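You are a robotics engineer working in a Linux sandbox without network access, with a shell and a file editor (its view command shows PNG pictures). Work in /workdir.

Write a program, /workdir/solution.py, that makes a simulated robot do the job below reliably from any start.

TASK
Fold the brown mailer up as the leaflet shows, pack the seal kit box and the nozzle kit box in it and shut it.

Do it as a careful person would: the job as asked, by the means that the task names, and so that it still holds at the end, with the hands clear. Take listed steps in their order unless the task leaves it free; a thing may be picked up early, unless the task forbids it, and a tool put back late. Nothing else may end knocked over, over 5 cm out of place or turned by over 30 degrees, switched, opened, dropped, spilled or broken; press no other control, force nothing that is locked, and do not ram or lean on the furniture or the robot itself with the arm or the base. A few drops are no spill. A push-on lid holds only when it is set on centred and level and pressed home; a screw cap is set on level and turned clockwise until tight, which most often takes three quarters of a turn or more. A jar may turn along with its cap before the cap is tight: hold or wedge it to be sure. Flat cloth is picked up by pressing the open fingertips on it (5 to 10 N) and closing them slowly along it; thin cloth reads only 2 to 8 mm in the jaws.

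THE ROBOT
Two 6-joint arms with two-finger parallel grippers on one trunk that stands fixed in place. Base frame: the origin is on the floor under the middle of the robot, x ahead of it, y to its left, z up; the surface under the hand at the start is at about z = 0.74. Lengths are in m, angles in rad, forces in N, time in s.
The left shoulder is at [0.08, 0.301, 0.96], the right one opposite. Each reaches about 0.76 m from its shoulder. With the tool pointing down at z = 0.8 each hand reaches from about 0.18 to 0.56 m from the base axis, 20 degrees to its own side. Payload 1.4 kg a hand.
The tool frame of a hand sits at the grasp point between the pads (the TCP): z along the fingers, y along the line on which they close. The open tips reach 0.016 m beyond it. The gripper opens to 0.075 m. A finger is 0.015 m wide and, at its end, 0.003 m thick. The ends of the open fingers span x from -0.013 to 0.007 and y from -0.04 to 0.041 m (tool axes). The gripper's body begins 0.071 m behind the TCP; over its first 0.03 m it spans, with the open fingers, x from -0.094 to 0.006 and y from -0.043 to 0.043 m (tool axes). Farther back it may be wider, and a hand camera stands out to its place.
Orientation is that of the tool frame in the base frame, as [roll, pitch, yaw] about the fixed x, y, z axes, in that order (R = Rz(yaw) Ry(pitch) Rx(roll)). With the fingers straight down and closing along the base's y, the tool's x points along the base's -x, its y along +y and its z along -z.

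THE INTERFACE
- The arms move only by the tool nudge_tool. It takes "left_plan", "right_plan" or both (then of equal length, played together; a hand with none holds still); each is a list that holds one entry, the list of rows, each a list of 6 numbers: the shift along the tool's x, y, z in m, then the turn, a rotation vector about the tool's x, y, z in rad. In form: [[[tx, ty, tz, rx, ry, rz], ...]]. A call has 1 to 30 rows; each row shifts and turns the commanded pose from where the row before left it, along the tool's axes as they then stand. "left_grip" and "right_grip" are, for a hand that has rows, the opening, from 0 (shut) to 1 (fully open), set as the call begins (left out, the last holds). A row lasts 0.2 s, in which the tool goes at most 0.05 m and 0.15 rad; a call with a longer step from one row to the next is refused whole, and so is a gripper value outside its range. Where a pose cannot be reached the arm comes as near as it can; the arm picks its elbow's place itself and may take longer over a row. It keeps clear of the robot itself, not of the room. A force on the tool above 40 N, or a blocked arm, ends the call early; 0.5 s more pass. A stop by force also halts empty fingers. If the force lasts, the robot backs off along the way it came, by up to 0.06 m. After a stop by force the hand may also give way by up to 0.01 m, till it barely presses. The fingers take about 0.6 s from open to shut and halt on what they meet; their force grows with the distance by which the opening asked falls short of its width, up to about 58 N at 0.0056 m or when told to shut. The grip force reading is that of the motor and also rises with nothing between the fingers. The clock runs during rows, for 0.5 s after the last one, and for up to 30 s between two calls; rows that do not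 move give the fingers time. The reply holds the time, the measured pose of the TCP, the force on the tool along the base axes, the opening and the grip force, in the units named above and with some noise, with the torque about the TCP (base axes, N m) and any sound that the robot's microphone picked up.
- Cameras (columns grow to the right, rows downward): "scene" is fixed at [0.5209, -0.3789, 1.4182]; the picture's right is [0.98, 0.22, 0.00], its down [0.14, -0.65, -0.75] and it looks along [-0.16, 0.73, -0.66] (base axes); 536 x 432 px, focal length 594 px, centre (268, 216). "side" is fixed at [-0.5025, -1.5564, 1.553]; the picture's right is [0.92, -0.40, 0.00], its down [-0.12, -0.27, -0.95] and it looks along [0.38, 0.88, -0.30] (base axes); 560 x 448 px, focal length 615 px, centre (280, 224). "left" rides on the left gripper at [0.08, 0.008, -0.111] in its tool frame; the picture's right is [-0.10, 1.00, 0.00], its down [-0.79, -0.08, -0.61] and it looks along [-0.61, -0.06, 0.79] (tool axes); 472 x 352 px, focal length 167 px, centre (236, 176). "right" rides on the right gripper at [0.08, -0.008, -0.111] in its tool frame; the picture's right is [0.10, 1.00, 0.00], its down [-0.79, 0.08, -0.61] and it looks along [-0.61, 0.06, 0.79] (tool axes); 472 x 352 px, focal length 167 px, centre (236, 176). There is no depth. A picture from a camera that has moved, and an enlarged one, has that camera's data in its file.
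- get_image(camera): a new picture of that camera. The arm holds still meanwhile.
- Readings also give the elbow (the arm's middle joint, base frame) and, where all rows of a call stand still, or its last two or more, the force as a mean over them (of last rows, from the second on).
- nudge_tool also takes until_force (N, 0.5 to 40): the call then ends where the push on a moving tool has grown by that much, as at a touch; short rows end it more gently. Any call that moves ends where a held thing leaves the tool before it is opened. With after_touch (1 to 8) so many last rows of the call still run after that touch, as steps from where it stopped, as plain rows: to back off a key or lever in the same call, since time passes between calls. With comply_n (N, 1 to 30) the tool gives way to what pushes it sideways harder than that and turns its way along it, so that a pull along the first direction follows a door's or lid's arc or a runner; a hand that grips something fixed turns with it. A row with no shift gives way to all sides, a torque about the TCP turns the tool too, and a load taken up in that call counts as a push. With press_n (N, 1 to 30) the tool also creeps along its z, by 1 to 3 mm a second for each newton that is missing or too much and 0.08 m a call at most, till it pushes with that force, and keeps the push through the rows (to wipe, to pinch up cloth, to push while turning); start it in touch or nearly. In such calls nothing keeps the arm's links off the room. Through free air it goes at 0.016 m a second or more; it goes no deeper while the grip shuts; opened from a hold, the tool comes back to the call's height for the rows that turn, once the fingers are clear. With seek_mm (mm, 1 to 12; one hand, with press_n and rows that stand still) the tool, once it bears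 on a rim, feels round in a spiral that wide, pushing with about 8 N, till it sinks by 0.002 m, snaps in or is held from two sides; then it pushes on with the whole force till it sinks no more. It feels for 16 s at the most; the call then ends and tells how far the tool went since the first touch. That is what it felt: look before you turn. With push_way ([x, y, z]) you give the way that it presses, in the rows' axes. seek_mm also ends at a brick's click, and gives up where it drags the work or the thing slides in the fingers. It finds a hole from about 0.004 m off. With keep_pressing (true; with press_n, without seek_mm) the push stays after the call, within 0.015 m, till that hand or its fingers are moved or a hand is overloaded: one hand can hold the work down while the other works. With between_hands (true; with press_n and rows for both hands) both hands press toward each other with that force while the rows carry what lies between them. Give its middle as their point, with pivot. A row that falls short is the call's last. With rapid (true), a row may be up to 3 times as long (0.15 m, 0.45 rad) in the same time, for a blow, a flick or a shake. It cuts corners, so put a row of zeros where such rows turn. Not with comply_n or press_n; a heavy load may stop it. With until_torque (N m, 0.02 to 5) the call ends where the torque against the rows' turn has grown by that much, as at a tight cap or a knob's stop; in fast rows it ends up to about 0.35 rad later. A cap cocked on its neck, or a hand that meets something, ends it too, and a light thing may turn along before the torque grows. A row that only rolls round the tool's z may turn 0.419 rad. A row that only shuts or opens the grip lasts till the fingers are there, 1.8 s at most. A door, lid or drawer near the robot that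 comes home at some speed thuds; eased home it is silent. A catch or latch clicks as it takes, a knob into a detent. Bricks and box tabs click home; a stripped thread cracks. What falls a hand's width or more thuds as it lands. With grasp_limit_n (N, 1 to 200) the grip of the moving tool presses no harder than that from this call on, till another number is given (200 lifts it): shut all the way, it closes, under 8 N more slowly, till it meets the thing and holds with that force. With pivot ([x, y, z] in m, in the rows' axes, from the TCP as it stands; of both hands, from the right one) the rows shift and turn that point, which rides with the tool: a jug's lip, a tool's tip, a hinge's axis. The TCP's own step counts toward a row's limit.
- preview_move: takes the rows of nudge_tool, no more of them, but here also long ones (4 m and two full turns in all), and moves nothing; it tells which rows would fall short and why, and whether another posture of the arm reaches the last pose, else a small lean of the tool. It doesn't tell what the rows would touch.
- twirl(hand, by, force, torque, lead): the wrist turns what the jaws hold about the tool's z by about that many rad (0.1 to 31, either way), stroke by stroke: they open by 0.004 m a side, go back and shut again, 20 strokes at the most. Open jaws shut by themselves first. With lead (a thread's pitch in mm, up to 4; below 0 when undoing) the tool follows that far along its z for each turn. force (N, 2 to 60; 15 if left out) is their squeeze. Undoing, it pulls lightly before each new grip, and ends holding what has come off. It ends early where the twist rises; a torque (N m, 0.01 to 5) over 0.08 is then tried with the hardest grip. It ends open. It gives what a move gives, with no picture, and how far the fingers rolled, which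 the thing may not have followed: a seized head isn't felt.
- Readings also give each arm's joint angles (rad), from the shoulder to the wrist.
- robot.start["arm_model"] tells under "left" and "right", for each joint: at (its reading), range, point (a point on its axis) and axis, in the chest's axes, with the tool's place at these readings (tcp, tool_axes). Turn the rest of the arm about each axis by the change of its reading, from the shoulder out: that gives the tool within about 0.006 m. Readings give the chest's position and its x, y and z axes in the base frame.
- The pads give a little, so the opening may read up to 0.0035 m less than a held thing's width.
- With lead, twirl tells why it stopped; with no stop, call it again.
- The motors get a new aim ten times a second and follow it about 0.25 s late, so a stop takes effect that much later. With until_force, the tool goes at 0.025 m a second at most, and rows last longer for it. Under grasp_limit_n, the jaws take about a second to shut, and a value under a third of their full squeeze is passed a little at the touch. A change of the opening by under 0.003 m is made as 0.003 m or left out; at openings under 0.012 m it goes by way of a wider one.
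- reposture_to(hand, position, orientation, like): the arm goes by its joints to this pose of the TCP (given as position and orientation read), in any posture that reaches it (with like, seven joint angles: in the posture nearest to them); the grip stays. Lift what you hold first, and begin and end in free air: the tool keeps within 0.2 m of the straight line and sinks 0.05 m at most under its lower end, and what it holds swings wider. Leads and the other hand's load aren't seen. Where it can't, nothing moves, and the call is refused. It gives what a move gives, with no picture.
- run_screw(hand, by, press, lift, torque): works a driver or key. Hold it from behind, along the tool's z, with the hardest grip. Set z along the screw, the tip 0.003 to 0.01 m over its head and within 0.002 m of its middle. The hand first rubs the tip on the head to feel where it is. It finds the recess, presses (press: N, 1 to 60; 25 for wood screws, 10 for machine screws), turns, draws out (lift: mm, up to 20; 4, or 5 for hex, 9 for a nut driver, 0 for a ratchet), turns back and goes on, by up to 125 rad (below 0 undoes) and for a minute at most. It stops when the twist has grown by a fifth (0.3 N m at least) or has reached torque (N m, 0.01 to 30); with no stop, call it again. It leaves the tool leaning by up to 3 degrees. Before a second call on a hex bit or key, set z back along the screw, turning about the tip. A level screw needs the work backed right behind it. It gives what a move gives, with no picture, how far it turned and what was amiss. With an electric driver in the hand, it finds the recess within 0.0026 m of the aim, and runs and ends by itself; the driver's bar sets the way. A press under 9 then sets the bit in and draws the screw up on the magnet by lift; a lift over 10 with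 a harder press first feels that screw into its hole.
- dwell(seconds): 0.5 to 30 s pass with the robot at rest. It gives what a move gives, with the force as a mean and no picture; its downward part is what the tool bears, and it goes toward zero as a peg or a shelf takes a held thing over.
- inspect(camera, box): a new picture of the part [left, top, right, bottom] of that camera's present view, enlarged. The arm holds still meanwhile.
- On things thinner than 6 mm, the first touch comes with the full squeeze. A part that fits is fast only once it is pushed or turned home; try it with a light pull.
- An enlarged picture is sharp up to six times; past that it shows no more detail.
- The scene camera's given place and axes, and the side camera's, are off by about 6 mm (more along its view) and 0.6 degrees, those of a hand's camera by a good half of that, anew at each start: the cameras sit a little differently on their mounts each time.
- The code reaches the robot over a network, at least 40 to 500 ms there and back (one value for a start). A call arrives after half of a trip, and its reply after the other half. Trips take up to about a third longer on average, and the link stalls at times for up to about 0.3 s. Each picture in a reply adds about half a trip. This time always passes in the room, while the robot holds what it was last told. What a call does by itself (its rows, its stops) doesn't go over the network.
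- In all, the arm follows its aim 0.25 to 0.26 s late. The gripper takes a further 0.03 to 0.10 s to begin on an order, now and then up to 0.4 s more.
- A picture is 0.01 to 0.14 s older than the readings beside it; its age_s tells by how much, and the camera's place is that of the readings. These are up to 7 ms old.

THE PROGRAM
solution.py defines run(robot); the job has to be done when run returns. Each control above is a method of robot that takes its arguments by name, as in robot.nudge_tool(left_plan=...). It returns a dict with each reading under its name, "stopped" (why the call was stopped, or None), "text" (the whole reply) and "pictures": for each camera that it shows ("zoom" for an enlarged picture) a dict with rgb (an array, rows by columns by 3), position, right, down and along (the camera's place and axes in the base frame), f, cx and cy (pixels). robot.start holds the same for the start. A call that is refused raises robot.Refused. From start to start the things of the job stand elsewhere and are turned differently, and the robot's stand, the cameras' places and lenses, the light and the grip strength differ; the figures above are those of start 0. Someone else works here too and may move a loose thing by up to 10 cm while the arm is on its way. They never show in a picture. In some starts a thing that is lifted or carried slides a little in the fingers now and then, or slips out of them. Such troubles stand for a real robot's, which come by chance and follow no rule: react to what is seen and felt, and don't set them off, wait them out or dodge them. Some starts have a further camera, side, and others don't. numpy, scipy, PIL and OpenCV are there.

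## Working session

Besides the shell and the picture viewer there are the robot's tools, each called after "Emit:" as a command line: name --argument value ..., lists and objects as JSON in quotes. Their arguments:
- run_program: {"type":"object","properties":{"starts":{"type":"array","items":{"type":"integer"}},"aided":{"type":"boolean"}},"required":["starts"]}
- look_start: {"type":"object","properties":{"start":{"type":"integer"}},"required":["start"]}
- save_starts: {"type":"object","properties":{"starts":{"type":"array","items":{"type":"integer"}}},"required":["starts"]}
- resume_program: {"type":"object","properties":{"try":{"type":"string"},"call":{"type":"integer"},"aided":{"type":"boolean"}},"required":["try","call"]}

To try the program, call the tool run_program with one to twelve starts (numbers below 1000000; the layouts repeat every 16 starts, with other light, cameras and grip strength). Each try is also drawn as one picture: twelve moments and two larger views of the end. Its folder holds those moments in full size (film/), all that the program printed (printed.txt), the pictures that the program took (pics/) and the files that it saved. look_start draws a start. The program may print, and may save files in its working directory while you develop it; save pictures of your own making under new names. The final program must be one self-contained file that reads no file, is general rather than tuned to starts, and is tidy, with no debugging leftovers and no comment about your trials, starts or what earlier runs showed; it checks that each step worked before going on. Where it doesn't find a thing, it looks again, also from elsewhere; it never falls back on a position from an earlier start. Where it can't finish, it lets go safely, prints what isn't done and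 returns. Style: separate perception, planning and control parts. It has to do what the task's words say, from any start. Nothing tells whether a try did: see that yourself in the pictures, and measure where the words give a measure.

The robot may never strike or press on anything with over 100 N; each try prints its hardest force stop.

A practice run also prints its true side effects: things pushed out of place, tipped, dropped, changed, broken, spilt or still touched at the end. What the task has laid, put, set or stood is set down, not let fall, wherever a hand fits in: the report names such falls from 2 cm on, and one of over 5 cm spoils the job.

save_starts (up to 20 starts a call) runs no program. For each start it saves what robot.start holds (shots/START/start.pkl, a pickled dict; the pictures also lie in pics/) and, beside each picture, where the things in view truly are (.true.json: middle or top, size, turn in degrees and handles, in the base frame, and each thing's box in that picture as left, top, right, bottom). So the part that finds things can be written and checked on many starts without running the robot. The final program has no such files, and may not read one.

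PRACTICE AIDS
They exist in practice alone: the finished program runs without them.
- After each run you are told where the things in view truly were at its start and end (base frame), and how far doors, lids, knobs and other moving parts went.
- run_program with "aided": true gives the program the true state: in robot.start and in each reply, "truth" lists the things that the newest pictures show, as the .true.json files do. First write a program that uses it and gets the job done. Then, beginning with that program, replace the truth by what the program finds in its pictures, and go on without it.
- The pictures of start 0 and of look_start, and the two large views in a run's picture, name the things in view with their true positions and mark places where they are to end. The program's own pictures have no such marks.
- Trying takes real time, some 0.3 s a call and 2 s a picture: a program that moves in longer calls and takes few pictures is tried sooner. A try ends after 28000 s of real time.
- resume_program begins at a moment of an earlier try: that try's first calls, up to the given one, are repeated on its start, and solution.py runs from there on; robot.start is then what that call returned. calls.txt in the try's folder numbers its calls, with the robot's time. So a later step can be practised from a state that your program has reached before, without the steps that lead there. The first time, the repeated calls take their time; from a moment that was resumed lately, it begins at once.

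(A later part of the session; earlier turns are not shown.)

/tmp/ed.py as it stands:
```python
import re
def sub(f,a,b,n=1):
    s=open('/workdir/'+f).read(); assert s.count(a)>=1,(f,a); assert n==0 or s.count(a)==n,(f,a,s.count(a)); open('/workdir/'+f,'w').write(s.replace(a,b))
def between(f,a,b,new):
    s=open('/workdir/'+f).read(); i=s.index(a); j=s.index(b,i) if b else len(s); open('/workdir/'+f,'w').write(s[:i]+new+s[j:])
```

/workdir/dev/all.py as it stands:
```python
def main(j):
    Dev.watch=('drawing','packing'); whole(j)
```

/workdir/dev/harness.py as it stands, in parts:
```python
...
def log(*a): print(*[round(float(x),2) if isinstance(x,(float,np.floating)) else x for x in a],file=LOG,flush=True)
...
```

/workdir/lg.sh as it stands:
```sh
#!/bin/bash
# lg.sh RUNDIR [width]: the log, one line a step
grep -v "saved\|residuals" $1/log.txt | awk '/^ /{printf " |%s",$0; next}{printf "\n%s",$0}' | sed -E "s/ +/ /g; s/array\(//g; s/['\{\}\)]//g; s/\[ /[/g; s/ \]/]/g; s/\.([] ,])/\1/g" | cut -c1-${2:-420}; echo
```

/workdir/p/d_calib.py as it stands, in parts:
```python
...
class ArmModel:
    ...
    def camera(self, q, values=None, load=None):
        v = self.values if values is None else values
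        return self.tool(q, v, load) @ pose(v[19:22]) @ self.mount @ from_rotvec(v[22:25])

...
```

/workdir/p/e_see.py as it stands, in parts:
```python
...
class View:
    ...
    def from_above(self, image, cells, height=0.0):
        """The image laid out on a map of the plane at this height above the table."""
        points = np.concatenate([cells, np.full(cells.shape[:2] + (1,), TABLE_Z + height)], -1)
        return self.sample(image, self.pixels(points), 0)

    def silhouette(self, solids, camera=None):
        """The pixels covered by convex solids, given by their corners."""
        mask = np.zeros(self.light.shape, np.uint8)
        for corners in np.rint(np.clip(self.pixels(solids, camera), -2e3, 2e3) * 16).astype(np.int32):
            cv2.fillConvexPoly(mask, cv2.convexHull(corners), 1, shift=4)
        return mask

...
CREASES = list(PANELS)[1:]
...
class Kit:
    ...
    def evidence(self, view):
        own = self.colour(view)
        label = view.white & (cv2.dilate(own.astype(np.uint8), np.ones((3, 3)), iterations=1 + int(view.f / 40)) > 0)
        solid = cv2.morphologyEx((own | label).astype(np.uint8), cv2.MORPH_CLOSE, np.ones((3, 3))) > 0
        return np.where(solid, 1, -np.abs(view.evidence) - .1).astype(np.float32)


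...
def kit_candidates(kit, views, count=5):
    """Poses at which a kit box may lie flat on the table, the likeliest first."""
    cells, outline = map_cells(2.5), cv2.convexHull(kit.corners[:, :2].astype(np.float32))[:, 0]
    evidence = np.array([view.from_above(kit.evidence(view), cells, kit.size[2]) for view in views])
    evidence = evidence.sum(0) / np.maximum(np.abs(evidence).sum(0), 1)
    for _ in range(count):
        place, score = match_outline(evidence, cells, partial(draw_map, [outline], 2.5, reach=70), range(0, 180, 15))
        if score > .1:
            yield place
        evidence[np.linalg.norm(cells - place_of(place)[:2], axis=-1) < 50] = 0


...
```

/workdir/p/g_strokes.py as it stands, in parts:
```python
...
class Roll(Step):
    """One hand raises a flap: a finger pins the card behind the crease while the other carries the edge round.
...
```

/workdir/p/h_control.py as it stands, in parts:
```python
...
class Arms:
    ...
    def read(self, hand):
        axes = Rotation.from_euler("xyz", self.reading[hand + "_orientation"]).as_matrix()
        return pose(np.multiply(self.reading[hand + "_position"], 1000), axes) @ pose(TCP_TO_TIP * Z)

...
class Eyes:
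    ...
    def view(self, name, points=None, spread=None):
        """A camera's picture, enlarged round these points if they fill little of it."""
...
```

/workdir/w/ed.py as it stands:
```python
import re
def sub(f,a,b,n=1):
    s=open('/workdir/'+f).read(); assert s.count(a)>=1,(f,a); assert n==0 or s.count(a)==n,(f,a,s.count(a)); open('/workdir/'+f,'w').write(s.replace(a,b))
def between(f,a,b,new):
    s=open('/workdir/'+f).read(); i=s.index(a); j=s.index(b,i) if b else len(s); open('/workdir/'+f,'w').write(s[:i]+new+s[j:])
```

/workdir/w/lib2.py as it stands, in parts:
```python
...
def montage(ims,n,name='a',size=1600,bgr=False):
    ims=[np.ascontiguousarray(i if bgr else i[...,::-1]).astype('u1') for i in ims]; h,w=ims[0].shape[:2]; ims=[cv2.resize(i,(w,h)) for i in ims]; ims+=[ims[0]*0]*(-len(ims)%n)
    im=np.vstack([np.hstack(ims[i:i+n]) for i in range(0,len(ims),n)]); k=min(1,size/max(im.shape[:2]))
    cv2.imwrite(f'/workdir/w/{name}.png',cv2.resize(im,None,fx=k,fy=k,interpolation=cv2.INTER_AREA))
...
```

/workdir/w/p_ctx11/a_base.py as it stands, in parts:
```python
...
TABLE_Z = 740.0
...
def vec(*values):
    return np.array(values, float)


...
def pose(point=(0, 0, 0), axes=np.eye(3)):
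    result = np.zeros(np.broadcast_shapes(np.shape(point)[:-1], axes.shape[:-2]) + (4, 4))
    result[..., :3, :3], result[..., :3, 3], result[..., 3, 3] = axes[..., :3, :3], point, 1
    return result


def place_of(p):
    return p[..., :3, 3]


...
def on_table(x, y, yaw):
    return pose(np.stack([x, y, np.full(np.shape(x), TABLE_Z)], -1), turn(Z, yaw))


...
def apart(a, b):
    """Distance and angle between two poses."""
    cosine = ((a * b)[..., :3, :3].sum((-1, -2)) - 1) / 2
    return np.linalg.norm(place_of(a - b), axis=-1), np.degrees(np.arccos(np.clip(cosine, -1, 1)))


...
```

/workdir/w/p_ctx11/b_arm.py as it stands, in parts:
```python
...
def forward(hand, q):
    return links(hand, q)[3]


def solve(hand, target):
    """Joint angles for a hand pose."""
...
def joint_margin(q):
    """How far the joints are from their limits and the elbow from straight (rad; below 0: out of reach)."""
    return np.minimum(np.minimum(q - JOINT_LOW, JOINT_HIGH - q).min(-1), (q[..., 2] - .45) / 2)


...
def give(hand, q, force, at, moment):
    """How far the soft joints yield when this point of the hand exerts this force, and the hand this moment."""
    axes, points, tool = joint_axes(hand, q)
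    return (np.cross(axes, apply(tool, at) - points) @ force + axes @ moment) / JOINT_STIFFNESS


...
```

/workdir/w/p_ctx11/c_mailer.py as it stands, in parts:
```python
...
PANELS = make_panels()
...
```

View /workdir/w/a.png

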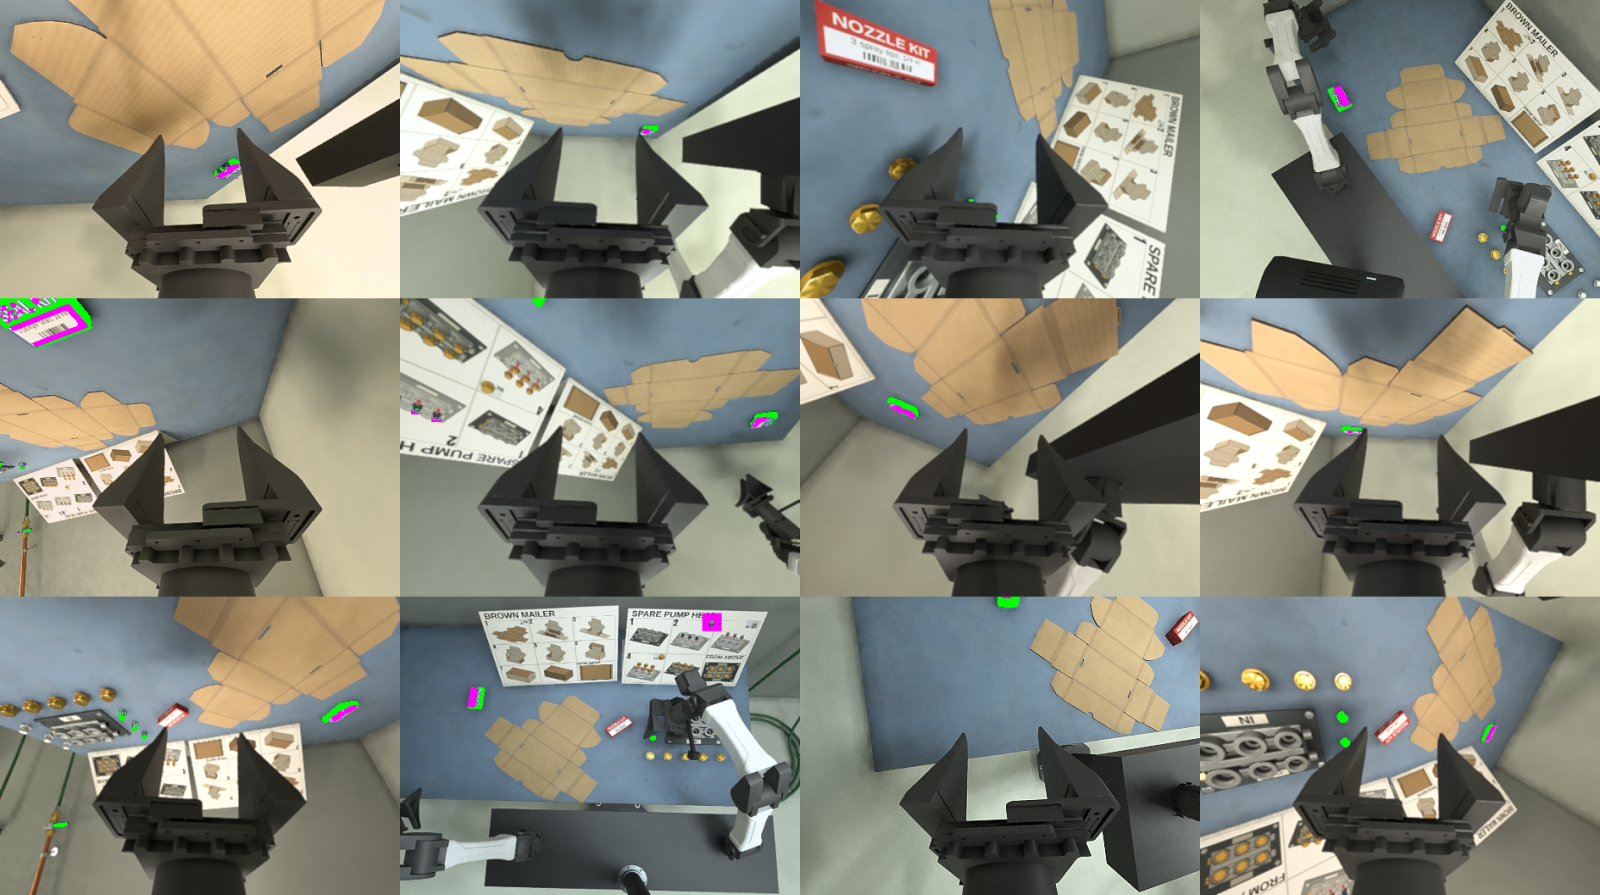

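```bash
cd /workdir; cat > /tmp/e1.py <<'E'
exec(open('/workdir/w/ed.py').read())
f='p/e_see.py'
sub(f,'''    evidence = np.array([view.from_above(kit.evidence(view), cells, kit.size[2]) for view in views])
''','''    evidence = np.array([view.from_above(kit.evidence(view), cells, kit.size[2]) * view.steepness(cells) for view in views])
''')
sub(f,'''    def silhouette(''','''    def steepness(self, cells):
        """How far the picture can be trusted for these cells of the table: not at all at a grazing angle."""
        slope = (self.camera[2, 3] - TABLE_Z) / (np.linalg.norm(cells - place_of(self.camera)[:2], axis=-1) + 1)
        return np.clip(2 * slope - .6, 0, 1).astype(np.float32)

    def silhouette(''')
sub(f,"solid = cv2.morphologyEx((own | label).astype(np.uint8), cv2.MORPH_CLOSE, np.ones((3, 3))) > 0","solid = ndimage.binary_fill_holes(cv2.morphologyEx((own | label).astype(np.uint8), cv2.MORPH_CLOSE, np.ones((3, 3))))")
E
python3 /tmp/e1.py; echo 'def main(j):
    Dev.watch=("drawing","packing","shutting"); whole(j)' > dev/all.py; ./b.py all
cat > dryall.sh <<'E'
#!/bin/bash
# dryall.sh STATES...: dry runs, two at a time; results in /tmp/dry_*/log.txt
export OMP_NUM_THREADS=1 OPENBLAS_NUM_THREADS=1
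printf '%s\n' "$@" | xargs -P2 -I{} sh -c './dry.py {} >/dev/null 2>&1'
E
chmod +x dryall.sh; rm -rf /tmp/dry_*; nohup ./dryall.sh runs/069_start{18,30,31,21,27,29,26,28}/00.st runs/067_start{22,19,23}/00.st >/dev/null 2>&1 &
```

```text
(no output)
```

Emit:
run_program --starts '[24,25,16,20]' --aided true

```text
start 24: the program ran to its end; ended at 394 s after 182 calls; force stops 0; side effects: none; picture: runs/070_start24/film.png
truly, at the start (base frame, m): brown mailer middle [0.412, -0.061, 0.741], turned -128.0 degrees; seal kit box middle [0.732, 0.028, 0.75], turned -110.0 degrees; brown mailer inside top [0.415, -0.063, 0.743], turned -128.0 degrees; nozzle kit box middle [0.356, -0.317, 0.75], turned -75.0 degrees; brown mailer right back ear middle [0.409, -0.196, 0.741], turned to 0.0 degrees (shut 90.0, open 0.0); brown mailer right inner wall middle [0.295, -0.209, 0.741], turned to -0.0 degrees (shut 90.0, open 0.0); brown mailer right wall top middle [0.316, -0.182, 0.741], turned to -0.0 degrees (shut 90.0, open 0.0); brown mailer right outer wall middle [0.338, -0.155, 0.741], turned to -0.0 degrees (shut 90.0, open 0.0); brown mailer right lid wing middle [0.479, -0.241, 0.741], turned to 0.0 degrees (shut 90.0, open 0.0); inlet valve middle [0.26, -0.377, 0.753], turned -110.0 degrees; inlet valve middle [0.217, -0.334, 0.753], turned -135.0 degrees; inlet valve middle [0.302, -0.419, 0.753], turned -85.0 degrees; port cap middle [0.176, -0.279, 0.751], turned -135.0 degrees; brown mailer right front ear middle [0.281, -0.095, 0.741], turned to -0.0 degrees (shut 90.0, open 0.0); brown mailer back wall middle [0.477, -0.112, 0.741], turned to -0.0 degrees (shut 90.0, open 0.0); brown mailer lid middle [0.541, -0.163, 0.741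], turned to -0.0 degrees (shut 90.0, open 0.0)
truly, at the end (base frame, m): brown mailer middle [0.361, -0.033, 0.742], turned -131.0 degrees; seal kit box middle [0.732, 0.028, 0.75], turned -110.0 degrees; brown mailer inside top [0.364, -0.036, 0.743], turned -131.0 degrees; nozzle kit box middle [0.356, -0.317, 0.75], turned -75.0 degrees; leaflet middle [0.375, -0.627, 0.873], turned -135.0 degrees; inlet valve middle [0.302, -0.419, 0.753], turned -85.0 degrees; inlet valve middle [0.26, -0.377, 0.753], turned -110.0 degrees; brown mailer left front ear middle [0.387, 0.086, 0.771], turned to -10.9 degrees (shut 90.0, open 0.0); inlet valve middle [0.217, -0.334, 0.753], turned -135.0 degrees; brown mailer right lid wing middle [0.344, -0.15, 0.853], turned to 0.6 degrees (shut 90.0, open 0.0); brown mailer left inner wall middle [0.484, 0.11, 0.742], turned to 0.0 degrees (shut 90.0, open 0.0); brown mailer left wall top middle [0.461, 0.085, 0.742], turned to 1.0 degrees (shut 90.0, open 0.0); brown mailer left lid wing middle [0.474, 0.001, 0.853], turned to 0.3 degrees (shut 90.0, open 0.0); brown mailer left outer wall middle [0.439, 0.058, 0.742], turned to -0.0 degrees (shut 90.0, open 0.0); brown mailer tuck flap middle [0.412, -0.077, 0.931], turned to -0.2 degrees (shut 90.0, open 0.0); brown mailer right back ear middle [0.334, -0.152, 0.771], turned to -1.2 degrees (shut 90.0, open 0.0)
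truly, parts that move: brown mailer right back ear turns from 90 (shut) to 0 (open) degrees: 0 at the start, -1.3 to 0.3 on the way, -1.2 at the end; brown mailer right inner wall turns from 90 (shut) to 0 (open) degrees: -0 at the start, -0.1 to -0 on the way, -0.1 at the end; brown mailer right wall top turns from 90 (shut) to 0 (open) degrees: -0 at the start, -0.1 to 0.2 on the way, 0.2 at the end; brown mailer right outer wall turns from 90 (shut) to 0 (open) degrees: -0 at the start, -0 to 1 on the way, 0 at the end; brown mailer right lid wing turns from 90 (shut) to 0 (open) degrees: 0 at the start, 0 to 0.7 on the way, 0.6 at the end; brown mailer right front ear turns from 90 (shut) to 0 (open) degrees: -0 at the start, -23.9 to 0.4 on the way, -10.9 at the end; brown mailer back wall turns from 90 (shut) to 0 (open) degrees: -0 at the start, -0.1 to 138.7 on the way, 80.8 at the end; brown mailer lid turns from 90 (shut) to 0 (open) degrees: -0 at the start, -0.1 to 17.7 on the way, 6.4 at the end
raising the tuck flap: the tuck flap did not come up

start 25: the program ran to its end; ended at 309 s after 171 calls; force stops 0; side effects: none; picture: runs/070_start25/film.png
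truly, at the start (base frame, m): brown mailer middle [0.389, -0.088, 0.741], turned -99.0 degrees; seal kit box middle [0.572, 0.161, 0.75], turned -174.0 degrees; brown mailer inside top [0.393, -0.089, 0.743], turned -99.0 degrees; nozzle kit box middle [0.255, -0.316, 0.75], turned -52.0 degrees; brown mailer right front ear middle [0.292, -0.182, 0.741], turned to -0.0 degrees (shut 90.0, open 0.0); brown mailer right outer wall middle [0.371, -0.207, 0.741], turned to -0.0 degrees (shut 90.0, open 0.0); brown mailer right wall top middle [0.365, -0.241, 0.741], turned to -0.0 degrees (shut 90.0, open 0.0); brown mailer front wall middle [0.308, -0.075, 0.741], turned to 0.0 degrees (shut 90.0, open 0.0); brown mailer right inner wall middle [0.36, -0.275, 0.741], turned to -0.0 degrees (shut 90.0, open 0.0); brown mailer right back ear middle [0.453, -0.207, 0.741], turned to 0.0 degrees (shut 90.0, open 0.0); inlet valve middle [0.182, -0.37, 0.753], turned -135.0 degrees; brown mailer back wall middle [0.471, -0.101, 0.741], turned to -0.0 degrees (shut 90.0, open 0.0); inlet valve middle [0.224, -0.412, 0.753], turned -110.0 degrees; brown mailer left front ear middle [0.325, 0.031, 0.741], turned to -0.0 degrees (shut 90.0, open 0.0); brown mailer left outer wall middle [0.408, 0.03, 0.741], turned to -0.0 degrees (shut 90.0, open 0.0); inlet valve middle [0.267, -0.455, 0.753], turned -85.0 degrees
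truly, at the end (base frame, m): brown mailer middle [0.389, -0.088, 0.741], turned -99.0 degrees; seal kit box middle [0.572, 0.161, 0.75], turned -174.0 degrees; brown mailer inside top [0.393, -0.089, 0.743], turned -99.0 degrees; nozzle kit box middle [0.255, -0.316, 0.75], turned -52.0 degrees; inlet valve middle [0.267, -0.455, 0.753], turned -85.0 degrees; inlet valve middle [0.224, -0.412, 0.753], turned -110.0 degrees; inlet valve middle [0.182, -0.37, 0.753], turned -135.0 degrees; leaflet middle [0.34, -0.662, 0.873], turned -135.0 degrees; brown mailer right inner wall middle [0.36, -0.275, 0.741], turned to -0.0 degrees (shut 90.0, open 0.0); brown mailer left inner wall middle [0.419, 0.098, 0.741], turned to -0.0 degrees (shut 90.0, open 0.0); brown mailer right wall top middle [0.365, -0.241, 0.741], turned to -0.0 degrees (shut 90.0, open 0.0); brown mailer left wall top middle [0.413, 0.065, 0.741], turned to -0.0 degrees (shut 90.0, open 0.0); brown mailer left front ear middle [0.325, 0.031, 0.741], turned to -0.0 degrees (shut 90.0, open 0.0); brown mailer right outer wall middle [0.371, -0.207, 0.741], turned to -0.0 degrees (shut 90.0, open 0.0); brown mailer right front ear middle [0.292, -0.182, 0.741], turned to -0.0 degrees (shut 90.0, open 0.0); brown mailer left outer wall middle [0.408, 0.03, 0.741], turned to -0.0 degrees (shut 90.0, open 0.0)
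truly, parts that move: brown mailer right front ear turns from 90 (shut) to 0 (open) degrees: -0 at the start, -0 to -0 on the way, -0 at the end; brown mailer right outer wall turns from 90 (shut) to 0 (open) degrees: -0 at the start, -0 to -0 on the way, -0 at the end; brown mailer right wall top turns from 90 (shut) to 0 (open) degrees: -0 at the start, -0 to -0 on the way, -0 at the end; brown mailer front wall turns from 90 (shut) to 0 (open) degrees: 0 at the start, 0 to 0 on the way, 0 at the end; brown mailer right inner wall turns from 90 (shut) to 0 (open) degrees: -0 at the start, -0 to -0 on the way, -0 at the end; brown mailer right back ear turns from 90 (shut) to 0 (open) degrees: 0 at the start, 0 to 0 on the way, 0 at the end; brown mailer back wall turns from 90 (shut) to 0 (open) degrees: -0 at the start, -0 to -0 on the way, -0 at the end; brown mailer left front ear turns from 90 (shut) to 0 (open) degrees: -0 at the start, -0 to -0 on the way, -0 at the end

start 16: the program ran to its end; ended at 483 s after 183 calls; force stops 0; side effects: none; picture: runs/070_start16/film.png
truly, at the start (base frame, m): brown mailer middle [0.406, 0.284, 0.741], turned -25.0 degrees; seal kit box middle [0.231, 0.576, 0.75], turned 82.0 degrees; brown mailer inside top [0.408, 0.288, 0.743], turned -25.0 degrees; nozzle kit box middle [0.239, 0.028, 0.75], turned 35.0 degrees; brown mailer left wall top middle [0.266, 0.349, 0.741], turned to -0.0 degrees (shut 90.0, open 0.0); brown mailer left inner wall middle [0.235, 0.363, 0.741], turned to -0.0 degrees (shut 90.0, open 0.0); brown mailer left outer wall middle [0.297, 0.334, 0.741], turned to -0.0 degrees (shut 90.0, open 0.0); port cap middle [0.322, -0.073, 0.751], turned -90.0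 degrees; brown mailer left back ear middle [0.343, 0.403, 0.741], turned to 0.0 degrees (shut 90.0, open 0.0); brown mailer left front ear middle [0.274, 0.255, 0.741], turned to -0.0 degrees (shut 90.0, open 0.0); inlet valve middle [0.39, -0.083, 0.753], turned -90.0 degrees; port cap middle [0.322, -0.135, 0.751], turned -90.0 degrees; brown mailer left lid wing middle [0.384, 0.475, 0.741], turned to 0.0 degrees (shut 90.0, open 0.0); brown mailer back wall middle [0.441, 0.359, 0.741], turned to -0.0 degrees (shut 90.0, open 0.0); inlet valve middle [0.45, -0.083, 0.753], turned -65.0 degrees; brown mailer front wall middle [0.372, 0.209, 0.741], turned to 0.0 degrees (shut 90.0, open 0.0)
truly, at the end (base frame, m): brown mailer middle [0.33, 0.164, 0.742], turned -50.0 degrees; seal kit box middle [0.231, 0.576, 0.75], turned 82.0 degrees; brown mailer inside top [0.333, 0.167, 0.743], turned -50.0 degrees; nozzle kit box middle [0.239, 0.028, 0.75], turned 35.0 degrees; port cap middle [0.322, -0.135, 0.751], turned -90.0 degrees; port cap middle [0.322, -0.197, 0.751], turned -90.0 degrees; port cap middle [0.322, -0.073, 0.751], turned -90.0 degrees; port cap middle [0.322, -0.259, 0.751], turned -90.0 degrees; inlet valve middle [0.39, -0.083, 0.753], turned -90.0 degrees; port cap middle [0.322, -0.321, 0.751], turned -90.0 degrees; brown mailer left lid wing middle [0.315, 0.282, 0.853], turned to 1.1 degrees (shut 90.0, open 0.0); inlet valve middle [0.45, -0.083, 0.753], turned -65.0 degrees; brown mailer right front ear middle [0.356, 0.045, 0.771], turned to -10.8 degrees (shut 90.0, open 0.0); brown mailer tuck flap middle [0.384, 0.21, 0.931], turned to -0.0 degrees (shut 90.0, open 0.0); inlet valve middle [0.51, -0.083, 0.753], turned -40.0 degrees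; outlet valve middle [0.39, -0.373, 0.753], turned -90.0 degrees
truly, parts that move: brown mailer left wall top turns from 90 (shut) to 0 (open) degrees: -0 at the start, -0 to 0.8 on the way, 0.8 at the end; brown mailer left inner wall turns from 90 (shut) to 0 (open) degrees: -0 at the start, -0 to 0.1 on the way, 0.1 at the end; brown mailer left outer wall turns from 90 (shut) to 0 (open) degrees: -0 at the start, -0.1 to 0.8 on the way, -0 at the end; brown mailer left back ear turns from 90 (shut) to 0 (open) degrees: 0 at the start, -1.2 to 1.2 on the way, -1.2 at the end; brown mailer left front ear turns from 90 (shut) to 0 (open) degrees: -0 at the start, -23.5 to 0.1 on the way, -10.8 at the end; brown mailer left lid wing turns from 90 (shut) to 0 (open) degrees: 0 at the start, 0 to 1.2 on the way, 1.1 at the end; brown mailer back wall turns from 90 (shut) to 0 (open) degrees: -0 at the start, -0.1 to 81.3 on the way, 81 at the end; brown mailer front wall turns from 90 (shut) to 0 (open) degrees: 0 at the start, 0 to 146.6 on the way, 87.4 at the end
raising the tuck flap: the tuck flap did not come up

start 20: the program ran to its end; ended at 392 s after 205 calls; force stops 0; side effects: none; picture: runs/070_start20/film.png
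truly, at the start (base frame, m): brown mailer middle [0.352, 0.315, 0.741], turned -125.0 degrees; seal kit box middle [0.584, 0.561, 0.75], turned 178.0 degrees; brown mailer inside top [0.355, 0.312, 0.743], turned -125.0 degrees; nozzle kit box middle [0.484, 0.04, 0.75], turned -52.0 degrees; port cap middle [0.372, -0.321, 0.751], turned -90.0 degrees; port cap middle [0.372, -0.383, 0.751], turned -90.0 degrees; port cap middle [0.372, -0.259, 0.751], turned -90.0 degrees; outlet valve middle [0.44, -0.373, 0.753], turned -90.0 degrees; port cap middle [0.372, -0.197, 0.751], turned -90.0 degrees; outlet valve middle [0.5, -0.373, 0.753], turned -65.0 degrees; port cap middle [0.372, -0.135, 0.751], turned -90.0 degrees; outlet valve middle [0.56, -0.373, 0.753], turned -40.0 degrees; port cap middle [0.372, -0.073, 0.751], turned -90.0 degrees; brown mailer left front ear middle [0.346, 0.449, 0.741], turned to -0.0 degrees (shut 90.0, open 0.0); inlet valve middle [0.44, -0.083, 0.753], turned -90.0 degrees; brown mailer front wall middle [0.284, 0.362, 0.741], turned to 0.0 degrees (shut 90.0, open 0.0)
truly, at the end (base frame, m): brown mailer middle [0.265, 0.323, 0.742], turned -80.0 degrees; seal kit box middle [0.584, 0.561, 0.75], turned 178.0 degrees; brown mailer inside top [0.269, 0.323, 0.743], turned -80.0 degrees; nozzle kit box middle [0.484, 0.04, 0.75], turned -52.0 degrees; port cap middle [0.372, -0.073, 0.751], turned -90.0 degrees; inlet valve middle [0.44, -0.083, 0.753], turned -90.0 degrees; port cap middle [0.372, -0.135, 0.751], turned -90.0 degrees; inlet valve middle [0.5, -0.083, 0.753], turned -65.0 degrees; port cap middle [0.372, -0.197, 0.751], turned -90.0 degrees; brown mailer left inner wall middle [0.23, 0.508, 0.742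], turned to -0.0 degrees (shut 90.0, open 0.0); inlet valve middle [0.56, -0.083, 0.753], turned -40.0 degrees; brown mailer left wall top middle [0.237, 0.475, 0.742], turned to 0.0 degrees (shut 90.0, open 0.0); brown mailer right inner wall middle [0.299, 0.137, 0.742], turned to 0.0 degrees (shut 90.0, open 0.0); port cap middle [0.372, -0.259, 0.751], turned -90.0 degrees; brown mailer left outer wall middle [0.243, 0.441, 0.742], turned to 0.0 degrees (shut 90.0, open 0.0); brown mailer left front ear middle [0.191, 0.418, 0.771], turned to 0.3 degrees (shut 90.0, open 0.0)
truly, parts that move: brown mailer left front ear turns from 90 (shut) to 0 (open) degrees: -0 at the start, -12 to 0.3 on the way, 0.3 at the end; brown mailer front wall turns from 90 (shut) to 0 (open) degrees: 0 at the start, 0 to 140.7 on the way, 83.4 at the end; brown mailer right lid wing turns from 90 (shut) to 0 (open) degrees: 0 at the start, 0 to 0.4 on the way, 0.4 at the end; brown mailer right back ear turns from 90 (shut) to 0 (open) degrees: 0 at the start, 0 to 0.3 on the way, 0.3 at the end; brown mailer right inner wall turns from 90 (shut) to 0 (open) degrees: -0 at the start, -0 to -0 on the way, 0 at the end; brown mailer right wall top turns from 90 (shut) to 0 (open) degrees: -0 at the start, -0.1 to -0 on the way, 0 at the end; brown mailer right front ear turns from 90 (shut) to 0 (open) degrees: -0 at the start, -12 to 0.3 on the way, 0.3 at the end; brown mailer left outer wall turns from 90 (shut) to 0 (open) degrees: -0 at the start, -0 to 0.4 on the way, 0 at the end
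raising the front flap: the front flap did not come up
raising the tuck flap: a move ended early: stopped in row 21 (left hand): the arm was blocked (hand on something outside); the commanded pose is now the measured one
raising the tuck flap: a move ended early: stopped in row 13 (left hand): the arm was blocked; the commanded pose is now the measured one
raising the tuck flap: the tuck flap did not come up
raising the tuck flap: the tuck flap did not come up
raising the tuck flap: the tuck flap did not come up
raising the tuck flap: the tuck flap did not come up
```

```bash
cd /workdir; for k in 24 16 20; do echo == $k; ./lg.sh runs/070_start$k 330 | sed -n '/survey took/,$p' | grep -v "error\|^moved\|^frame\|^survey"; done; echo; tail -5 runs/070_start25/log.txt; grep -c . runs/070_start25/log.txt;  grep "blank\|resid" runs/070_start25/log.txt | head -4
```

```text
== 24
MOVE [422 -57.2 -128.2] [422 -57.2 -128.2]
STEP raising the front flap right 0.2 spot: 40.0, flip: -1.0, pitch: 10.0, lean: 51.0 | [56] rest 0 w0 67.8 w 61.4 R err[-0.8 -2.7 -5.1] w61.4 | [61] rest 14 w0 67.2 w 57.6 R err[0.1 -2.3 -4.9] w57.6 | [66] rest 32 w0 47.8 w 2.8 R err[0.7 14.2 -21.1] w2.8 | look0 [77] t=109 dM=[-0.3 1.5 0.2] front=83 unseen front | places 625 41
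MOVE [423.4 -58 -128] [380 -40 -130]
STEP moving the mailer left 0.1 x: -28.0, flip: 1.0, pitch: 0.0 | [83] part L err[-2.9 7.8 2.2] w2.8 | [84] part L err[-1.1 6.1 2.1] w2.8 | look1 [95] t=162 dM=[-2.6 3.2 -0.1] front=87 unseen front
STEP raising the tuck flap right 0.3 spot: 35.0, flip: 1.0, pitch: 10.0, lean: 51.0 | [100] rest 0 w0 72.2 w 42.4 R err[0.5 -1.9 -9.6] w42.4 
TROUBLE the tuck flap did not come up | [103] trouble R err[0.7 0.5 1.4] w75.0 dM=[-0.5 -5.3 -0.2] tuck=14 | look2 [112] t=182 dM=[-0.5 -5.5 -0.1] tuck=14 unseen front
STEP raising the tuck flap right 0.2 spot: 35.0, flip: 1.0, pitch: 10.0, lean: 51.0 | [118] rest 14 w0 67.6 w 51.2 R err[1.9 4.6 -4.2] w51.2 | [123] rest 35 w0 36.4 w 2.6 R err[-0.8 -10.9 -17.8] w2.6 | look3 [134] t=221 dM=[-1.3 -11.5 -0.4] tuck=82 unseen front
STEP raising the back wall right 1.6 x: 30.0, flip: 1.0, pitch: -15.0, lean: 0.0 | [144] farthest L err[-4.7 0.5 -3.4] w0.0 R err[-0.7 -3.1 2.1] w2.0 | look4 [160] t=273 dM=[1.4 -1.5 -0.6] back=82 tuck=-0 unseen front back
STEP creasing the front wall right 0.3 spot: [60, -104], follow: 0.0 | [171] held L err[-3.6 -3.4 -3.9] w0.0 R err[1.2 1.1 -2.6] w0.0 
ABORT lf,step,choice | ~~~~~~~~^^^^^^^^^^^^^^^^^^ | File "solution.py", line 2463, in attempt | self.look(step, made | ~~~~~~~~~^^^^^^^^^^^^ | File "solution.py", line 2447, in look | self.see(step, made | ~~~~~~~~^^^^^^^^^^^^ | File "solution.py", line 2568, in see | complete(self,[p for p in CREASES[:4]+[p for p in CREASES[4:]
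KeyError: front

took 322.27

== 16
MOVE [399.2 284.7 -24.1] [399.2 284.7 -24.1]
STEP raising the front flap left 0.1 spot: -60.0, flip: 1.0, pitch: 0.0, lean: 51.0 | [54] rest 0 w0 67.1 w 63.7 L err[-1.6 -0.9 -4.7] w63.7 | [59] rest 14 w0 66.6 w 58.0 L err[0.1 -1.9 -4.7] w58.0 | [64] rest 32 w0 55.6 w 22.1 L err[-1.6 5 -14.2] w22.1 | look0 [74] t=131 dM=[-2 6.1 1.6] front=81 unseen | places 596 380 tried 14
MOVE [399.9 291.1 -22.5] [340 180 -50]
STEP moving the mailer left 0.1 x: -28.0, flip: -1.0, pitch: 0.0 | [81] part L err[-1.1 1.3 -0.3] w2.6 | [82] part L err[0.3 1.3 -0.6] w2.6 | look1 [93] t=191 dM=[1 1.6 0.5] front=87 unseen front
STEP raising the tuck flap left 0.1 spot: -35.0, flip: -1.0, pitch: 0.0, lean: 51.0 | [99] rest -0 w0 72.3 w 43.4 L err[1.9 -8.9 -10.8] w43.4 
TROUBLE the tuck flap did not come up | [102] trouble L err[-1 -0.5 1.6] w74.9 dM=[-0.5 -5.3 -0.2] tuck=10 | look2 [110] t=213 dM=[-0.3 -5 -0] tuck=10 unseen front
STEP raising the tuck flap left 0.1 spot: -35.0, flip: -1.0, pitch: 0.0, lean: 51.0 | [115] rest 10 w0 73.3 w 52.0 L err[-1.8 -4 -6.6] w52.0 | [120] rest 33 w0 54.6 w 43.7 L err[1.2 -2.9 -2.9] w43.7 | [126] rest 50 w0 36.7 w 3.1 L err[1.7 -7.5 -8.1] w3.1 | look3 [137] t=264 dM=[1 -19.1 -0] tuck=80 unseen front
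STEP raising the back wall left 0.9 x: 0.0, flip: -1.0, pitch: -15.0, lean: 0.0 | [147] farthest L err[1.5 0.1 1.7] w2.1 R err[5.8 -2.2 -6.1] w0.0 | look4 [163] t=321 dM=[-0.6 -0.8 -0] back=82 tuck=-0 lbe=-1 unseen front back
STEP creasing the front wall right 0.3 spot: [60, -104], follow: 0.0 | [173] held L err[-1.8 2 -4.1] w0.0 R err[-2.4 2.8 -2.7] w0.0 
ABORT lf,step,choice | ~~~~~~~~^^^^^^^^^^^^^^^^^^ | File "solution.py", line 2463, in attempt | self.look(step, made | ~~~~~~~~~^^^^^^^^^^^^ | File "solution.py", line 2447, in look | self.see(step, made | ~~~~~~~~^^^^^^^^^^^^ | File "solution.py", line 2568, in see | complete(self,[p for p in CREASES[:4]+[p for p in CREASES[4:]
KeyError: front

took 376.16

== 20
MOVE [346.7 319.1 -123.9] [346.7 319.1 -123.9]
STEP raising the front flap left 0.4 spot: -40.0, flip: -1.0, pitch: 15.0, lean: 51.0 | [56] rest 0 w0 66.8 w 49.1 L err[4.3 1.8 -7.7] w49.1 
TROUBLE the front flap did not come up | [59] trouble L err[0.4 -0.6 0.3] w75.0 dM=[0.8 0.4 0.4] front=14 | look0 [67] t=77 dM=[0.8 0.6 -0] unseen
STEP raising the front flap left 0.4 spot: -40.0, flip: -1.0, pitch: 15.0, lean: 51.0 | [72] rest 0 w0 63.3 w 57.8 L err[4.8 -2.4 -4.9] w57.8 | [77] rest 14 w0 63.8 w 55.6 L err[3.7 -1.9 -4.1] w55.6 | [82] rest 32 w0 47.7 w 2.7 L err[1.6 12.5 -20.4] w2.7 | look1 [93] t=125 dM=[0.2 1.4 1] front=83 unseen front | places 373 262 tr
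MOVE [347.7 317.1 -122.9] [347.7 317.1 -122.9]
STEP raising the tuck flap left 0.2 spot: 35.0, flip: -1.0, pitch: 0.0, lean: 51.0 | ! 99 stopped in row 21 (left hand: the arm was blocked (hand on something outside; the commanded pose is now the measured one
TROUBLE a move ended early: stopped in row 21 (left hand: the arm was blocked (hand on something outside; the commanded pose is now the measured one | [100] trouble L err[0 0 0] w40.5 R err[0 0 0] w75.0 dM=[-0.3 -0.5 -0.7] tuck=13 | look2 [110] t=171 dM=[-0.8 -0.6 -1] unseen front
STEP raising the tuck flap left 0.2 spot: 35.0, flip: -1.0, pitch: -5.0, lean: 51.0 | [117] rest 0 w0 60.5 w 52.2 L err[4.2 -2.9 -6.7] w52.2 | [122] rest 16 w0 64.0 w 50.4 L err[1.6 -5.7 -5] w50.4 | ! 127 stopped in row 13 (left hand: the arm was blocked; the commanded pose is now the measured one
TROUBLE a move ended early: stopped in row 13 (left hand: the arm was blocked; the commanded pose is now the measured one | [128] trouble L err[0 0 0] w33.7 dM=[-6.8 -9.5 -2.1] tuck=90 | look3 [138] t=217 dM=[23.6 -66.8 44.4] unseen front
STEP raising the tuck flap left 0.1 spot: -35.0, flip: 1.0, pitch: 0.0, lean: 51.0 | [145] rest 0 w0 54.9 w 40.5 L err[-8.7 -5.1 -11.2] w40.5 
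TROUBLE the tuck flap did not come up | [148] trouble L err[-5 -1.9 -7.1] w74.5 dM=[1.3 -5.1 0.1] tuck=55 | look4 [156] t=237 dM=[1.2 -5 0.2] unseen front
STEP raising the tuck flap left 0.1 spot: -35.0, flip: 1.0, pitch: 0.0, lean: 51.0 | [161] rest 0 w0 59.1 w 40.2 L err[-10.1 -7.8 -11.6] w40.2 
TROUBLE the tuck flap did not come up | [164] trouble L err[-5.6 -5.5 -7.2] w75.0 dM=[1.3 -4.3 0.1] tuck=55 | look5 [172] t=255 dM=[1.2 -4.2 0.3] unseen front
STEP raising the tuck flap left 0.1 spot: -35.0, flip: 1.0, pitch: 0.0, lean: 51.0 | [177] rest 0 w0 54.3 w 42.3 L err[-8.8 -4.5 -11.3] w42.3 
TROUBLE the tuck flap did not come up | [180] trouble L err[-4.9 -6.4 -7.3] w75.0 dM=[2.3 -6.2 0.3] tuck=55 | look6 [189] t=274 dM=[2.8 -6.8 0.3] unseen front
STEP raising the tuck flap left 0.1 spot: -35.0, flip: 1.0, pitch: 0.0, lean: 51.0 | [194] rest 0 w0 50.6 w 41.1 L err[-8.9 -6.4 -11.5] w41.1 
TROUBLE the tuck flap did not come up | [197] trouble L err[-3.8 -5.3 -7.4] w75.0 dM=[1.3 -5 0] tuck=55 | look7 [205] t=293 dM=[1.7 -5.2 0.4] unseen front
ABORT raising the tuck flap did not work
took 292.93


residuals [0.7 1.2 0.6 1.7 0.9 1.1 0.6 0.8 0.4] [ 0.9  3.1  2.9  5.2  1.7  3.3 35.2  1.   1.5] 2
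blank [357.5 -87.5 -99. ] 0.93 ['scene', 'left', 'right']
residuals [0.6 0.8 0.7 0.8 0.7 1.1 0.5 0.8 0.6] [ 2.3  2.9  2.4  5.4  1.7  3.5 33.3  1.6  0.9] 2
ABORT the flat mailer is not in sight
took 205.15
10
blank [357.5 -87.5 -99. ] 0.8 ['scene', 'left', 'right']
residuals [1.2 0.8 0.8 1.1 0.9 1.  0.8 1.1 0.7] [ 2.   3.2  3.1  5.7  2.7  2.  35.1  2.6  1.4] 2
blank [357.5 -87.5 -99. ] 0.93 ['scene', 'left', 'right']
residuals [0.6 1.1 0.9 1.4 1.2 1.  0.9 0.7 0.4] [ 0.8  2.9  2.6  5.6  2.4  3.6 32.5  2.5  2.3] 2
```

```bash
cd /workdir; sed -n '110,116p' runs/070_start20/calls.txt | cut -c1-250; cat > /tmp/m.py <<'E'
exec(open('/workdir/w/lib2.py').read())
A=dict.fromkeys(CREASES,0.)
for name,hand,M,flap,L,notes in [('20 tuck BLOCK','left',(347.7,317.1,-122.9),'tuck',57,(35,-1,0)),('20 front','left',(346.7,319.1,-123.9),'front',63.1,(-40,-1,15)),('24 tuck','right',(380,-40,-130),'tuck',57,(35,1,10)),('16 tuck','left',(340,180,-50),'tuck',57,(-35,-1,0)),('24 front','right',(422,-57,-128),'front',63.1,(40,-1,10)),('16 front','left',(399,284,-24),'front',63.1,(-60,1,0))]:
    r=Roll(flap,L,(),angles=A); M=on_table(*vec(*M)); print(name)
    for lean,w in ((0,70),(34,50),(51,50),(51,3)):
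        tool,pin=r.tool(dict(zip(('spot','flip','pitch'),notes)),lean,w); q=solve(hand,M@tool); lead=give(hand,q,-22*Z-3*M[:3,:3]@PANELS[flap].out,pin,np.zeros(3))
        raw=apart(forward(hand,q),forward(hand,q+lead)); lead/=max(1,*np.divide(raw,(95,18))); tcp=pose(-16*Z)
        print('  ',lean,np.round(raw),lead,np.round(apart(forward(hand,q)@tcp,forward(hand,q+lead)@tcp)),round(joint_margin(q+lead),2))
f=sorted(glob.glob('/workdir/runs/070_start25/pics/*.png')); print([x.split('/')[-1][:-4] for x in f[:40]])
montage([cv2.imread(x) for x in f[17:29]],4,size=1300,bgr=True)
E
python3 /tmp/m.py
```

```text
110 219.9 s inspect
111 221.6 s nudge_tool
112 228.3 s nudge_tool
113 234.6 s nudge_tool
114 235.8 s nudge_tool
115 238.0 s nudge_tool
116 239.8 s nudge_tool
20 tuck BLOCK
   0 [98. 14.] [-0.    0.12  0.07  0.02 -0.1   0.01] [93. 13.] 0.31
   34 [190.  34.] [-0.    0.06  0.05  0.18 -0.01  0.03] [93. 17.] 0.31
   51 [222.  41.] [-0.    0.05  0.04  0.2   0.    0.04] [93. 17.] 0.34
   51 [225.  42.] [-0.    0.05  0.04  0.21  0.01  0.04] [93. 18.] 0.33
20 front
   0 [47.  8.] [ 0.01  0.07  0.04  0.03  0.02 -0.  ] [45.  8.] 0.56
   34 [69. 15.] [ 0.01  0.06  0.01 -0.25 -0.14  0.06] [66. 15.] 0.73
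   51 [106.  23.] [ 0.01  0.05 -0.   -0.3  -0.11  0.07] [79. 18.] 0.55
   51 [114.  25.] [ 0.01  0.04 -0.   -0.29 -0.11  0.07] [78. 18.] 0.51
24 tuck
   0 [89. 11.] [ 0.01  0.13  0.07 -0.01 -0.01  0.  ] [87. 11.] 0.35
   34 [134.  22.] [ 0.01  0.09  0.05  0.11 -0.14  0.05] [92. 16.] 0.66
   51 [138.  24.] [ 0.01  0.08  0.05  0.12 -0.18  0.06] [91. 16.] 0.74
   51 [138.  24.] [ 0.01  0.08  0.04  0.12 -0.2   0.07] [91. 17.] 0.74
16 tuck
   0 [72.  8.] [ 0.01  0.11  0.06 -0.06 -0.06  0.01] [71.  8.] 0.44
   34 [125.  22.] [ 0.01  0.08  0.05  0.12 -0.16  0.05] [91. 17.] 0.8
   51 [131.  25.] [ 0.01  0.08  0.05  0.16 -0.18  0.06] [90. 18.] 0.81
   51 [131.  25.] [ 0.01  0.08  0.04  0.16 -0.19  0.06] [88. 18.] 0.79
24 front
   0 [61.  8.] [-0.01  0.1   0.05 -0.01 -0.03 -0.  ] [59.  8.] 0.7
   34 [76. 12.] [-0.01  0.1   0.04 -0.15  0.2  -0.07] [73. 12.] 0.55
   51 [101.  19.] [-0.01  0.09  0.02 -0.25  0.24 -0.08] [91. 17.] 0.4
   51 [107.  20.] [-0.01  0.08  0.02 -0.25  0.23 -0.08] [90. 18.] 0.35
16 front
   0 [24.  2.] [-0.01  0.07  0.03 -0.1  -0.04 -0.01] [24.  2.] 0.82
   34 [70. 15.] [-0.01  0.06  0.01 -0.25  0.15 -0.07] [67. 15.] 0.75
   51 [102.  23.] [-0.01  0.05 -0.   -0.29  0.14 -0.07] [78. 18.] 0.62
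   51 [109.  24.] [-0.01  0.04 -0.   -0.29  0.14 -0.06] [77. 18.] 0.58
['000_left', '000_right', '000_scene', '000_side', '001_scene', '002_left', '003_right', '007_zoom', '009_left', '012_zoom', '013_left', '015_left', '018_zoom', '020_zoom', '021_left', '024_zoom', '028_zoom', '030_right', '033_zoom', '034_right', '038_right', '040_zoom', '043_right', '044_right', '046_zoom', '049_zoom', '050_zoom', '051_zoom', '052_scene', '053_left', '054_right', '059_zoom', '062_left', '064_zoom', '065_left', '068_left', '071_zoom', '073_zoom', '074_left', '077_zoom']
```

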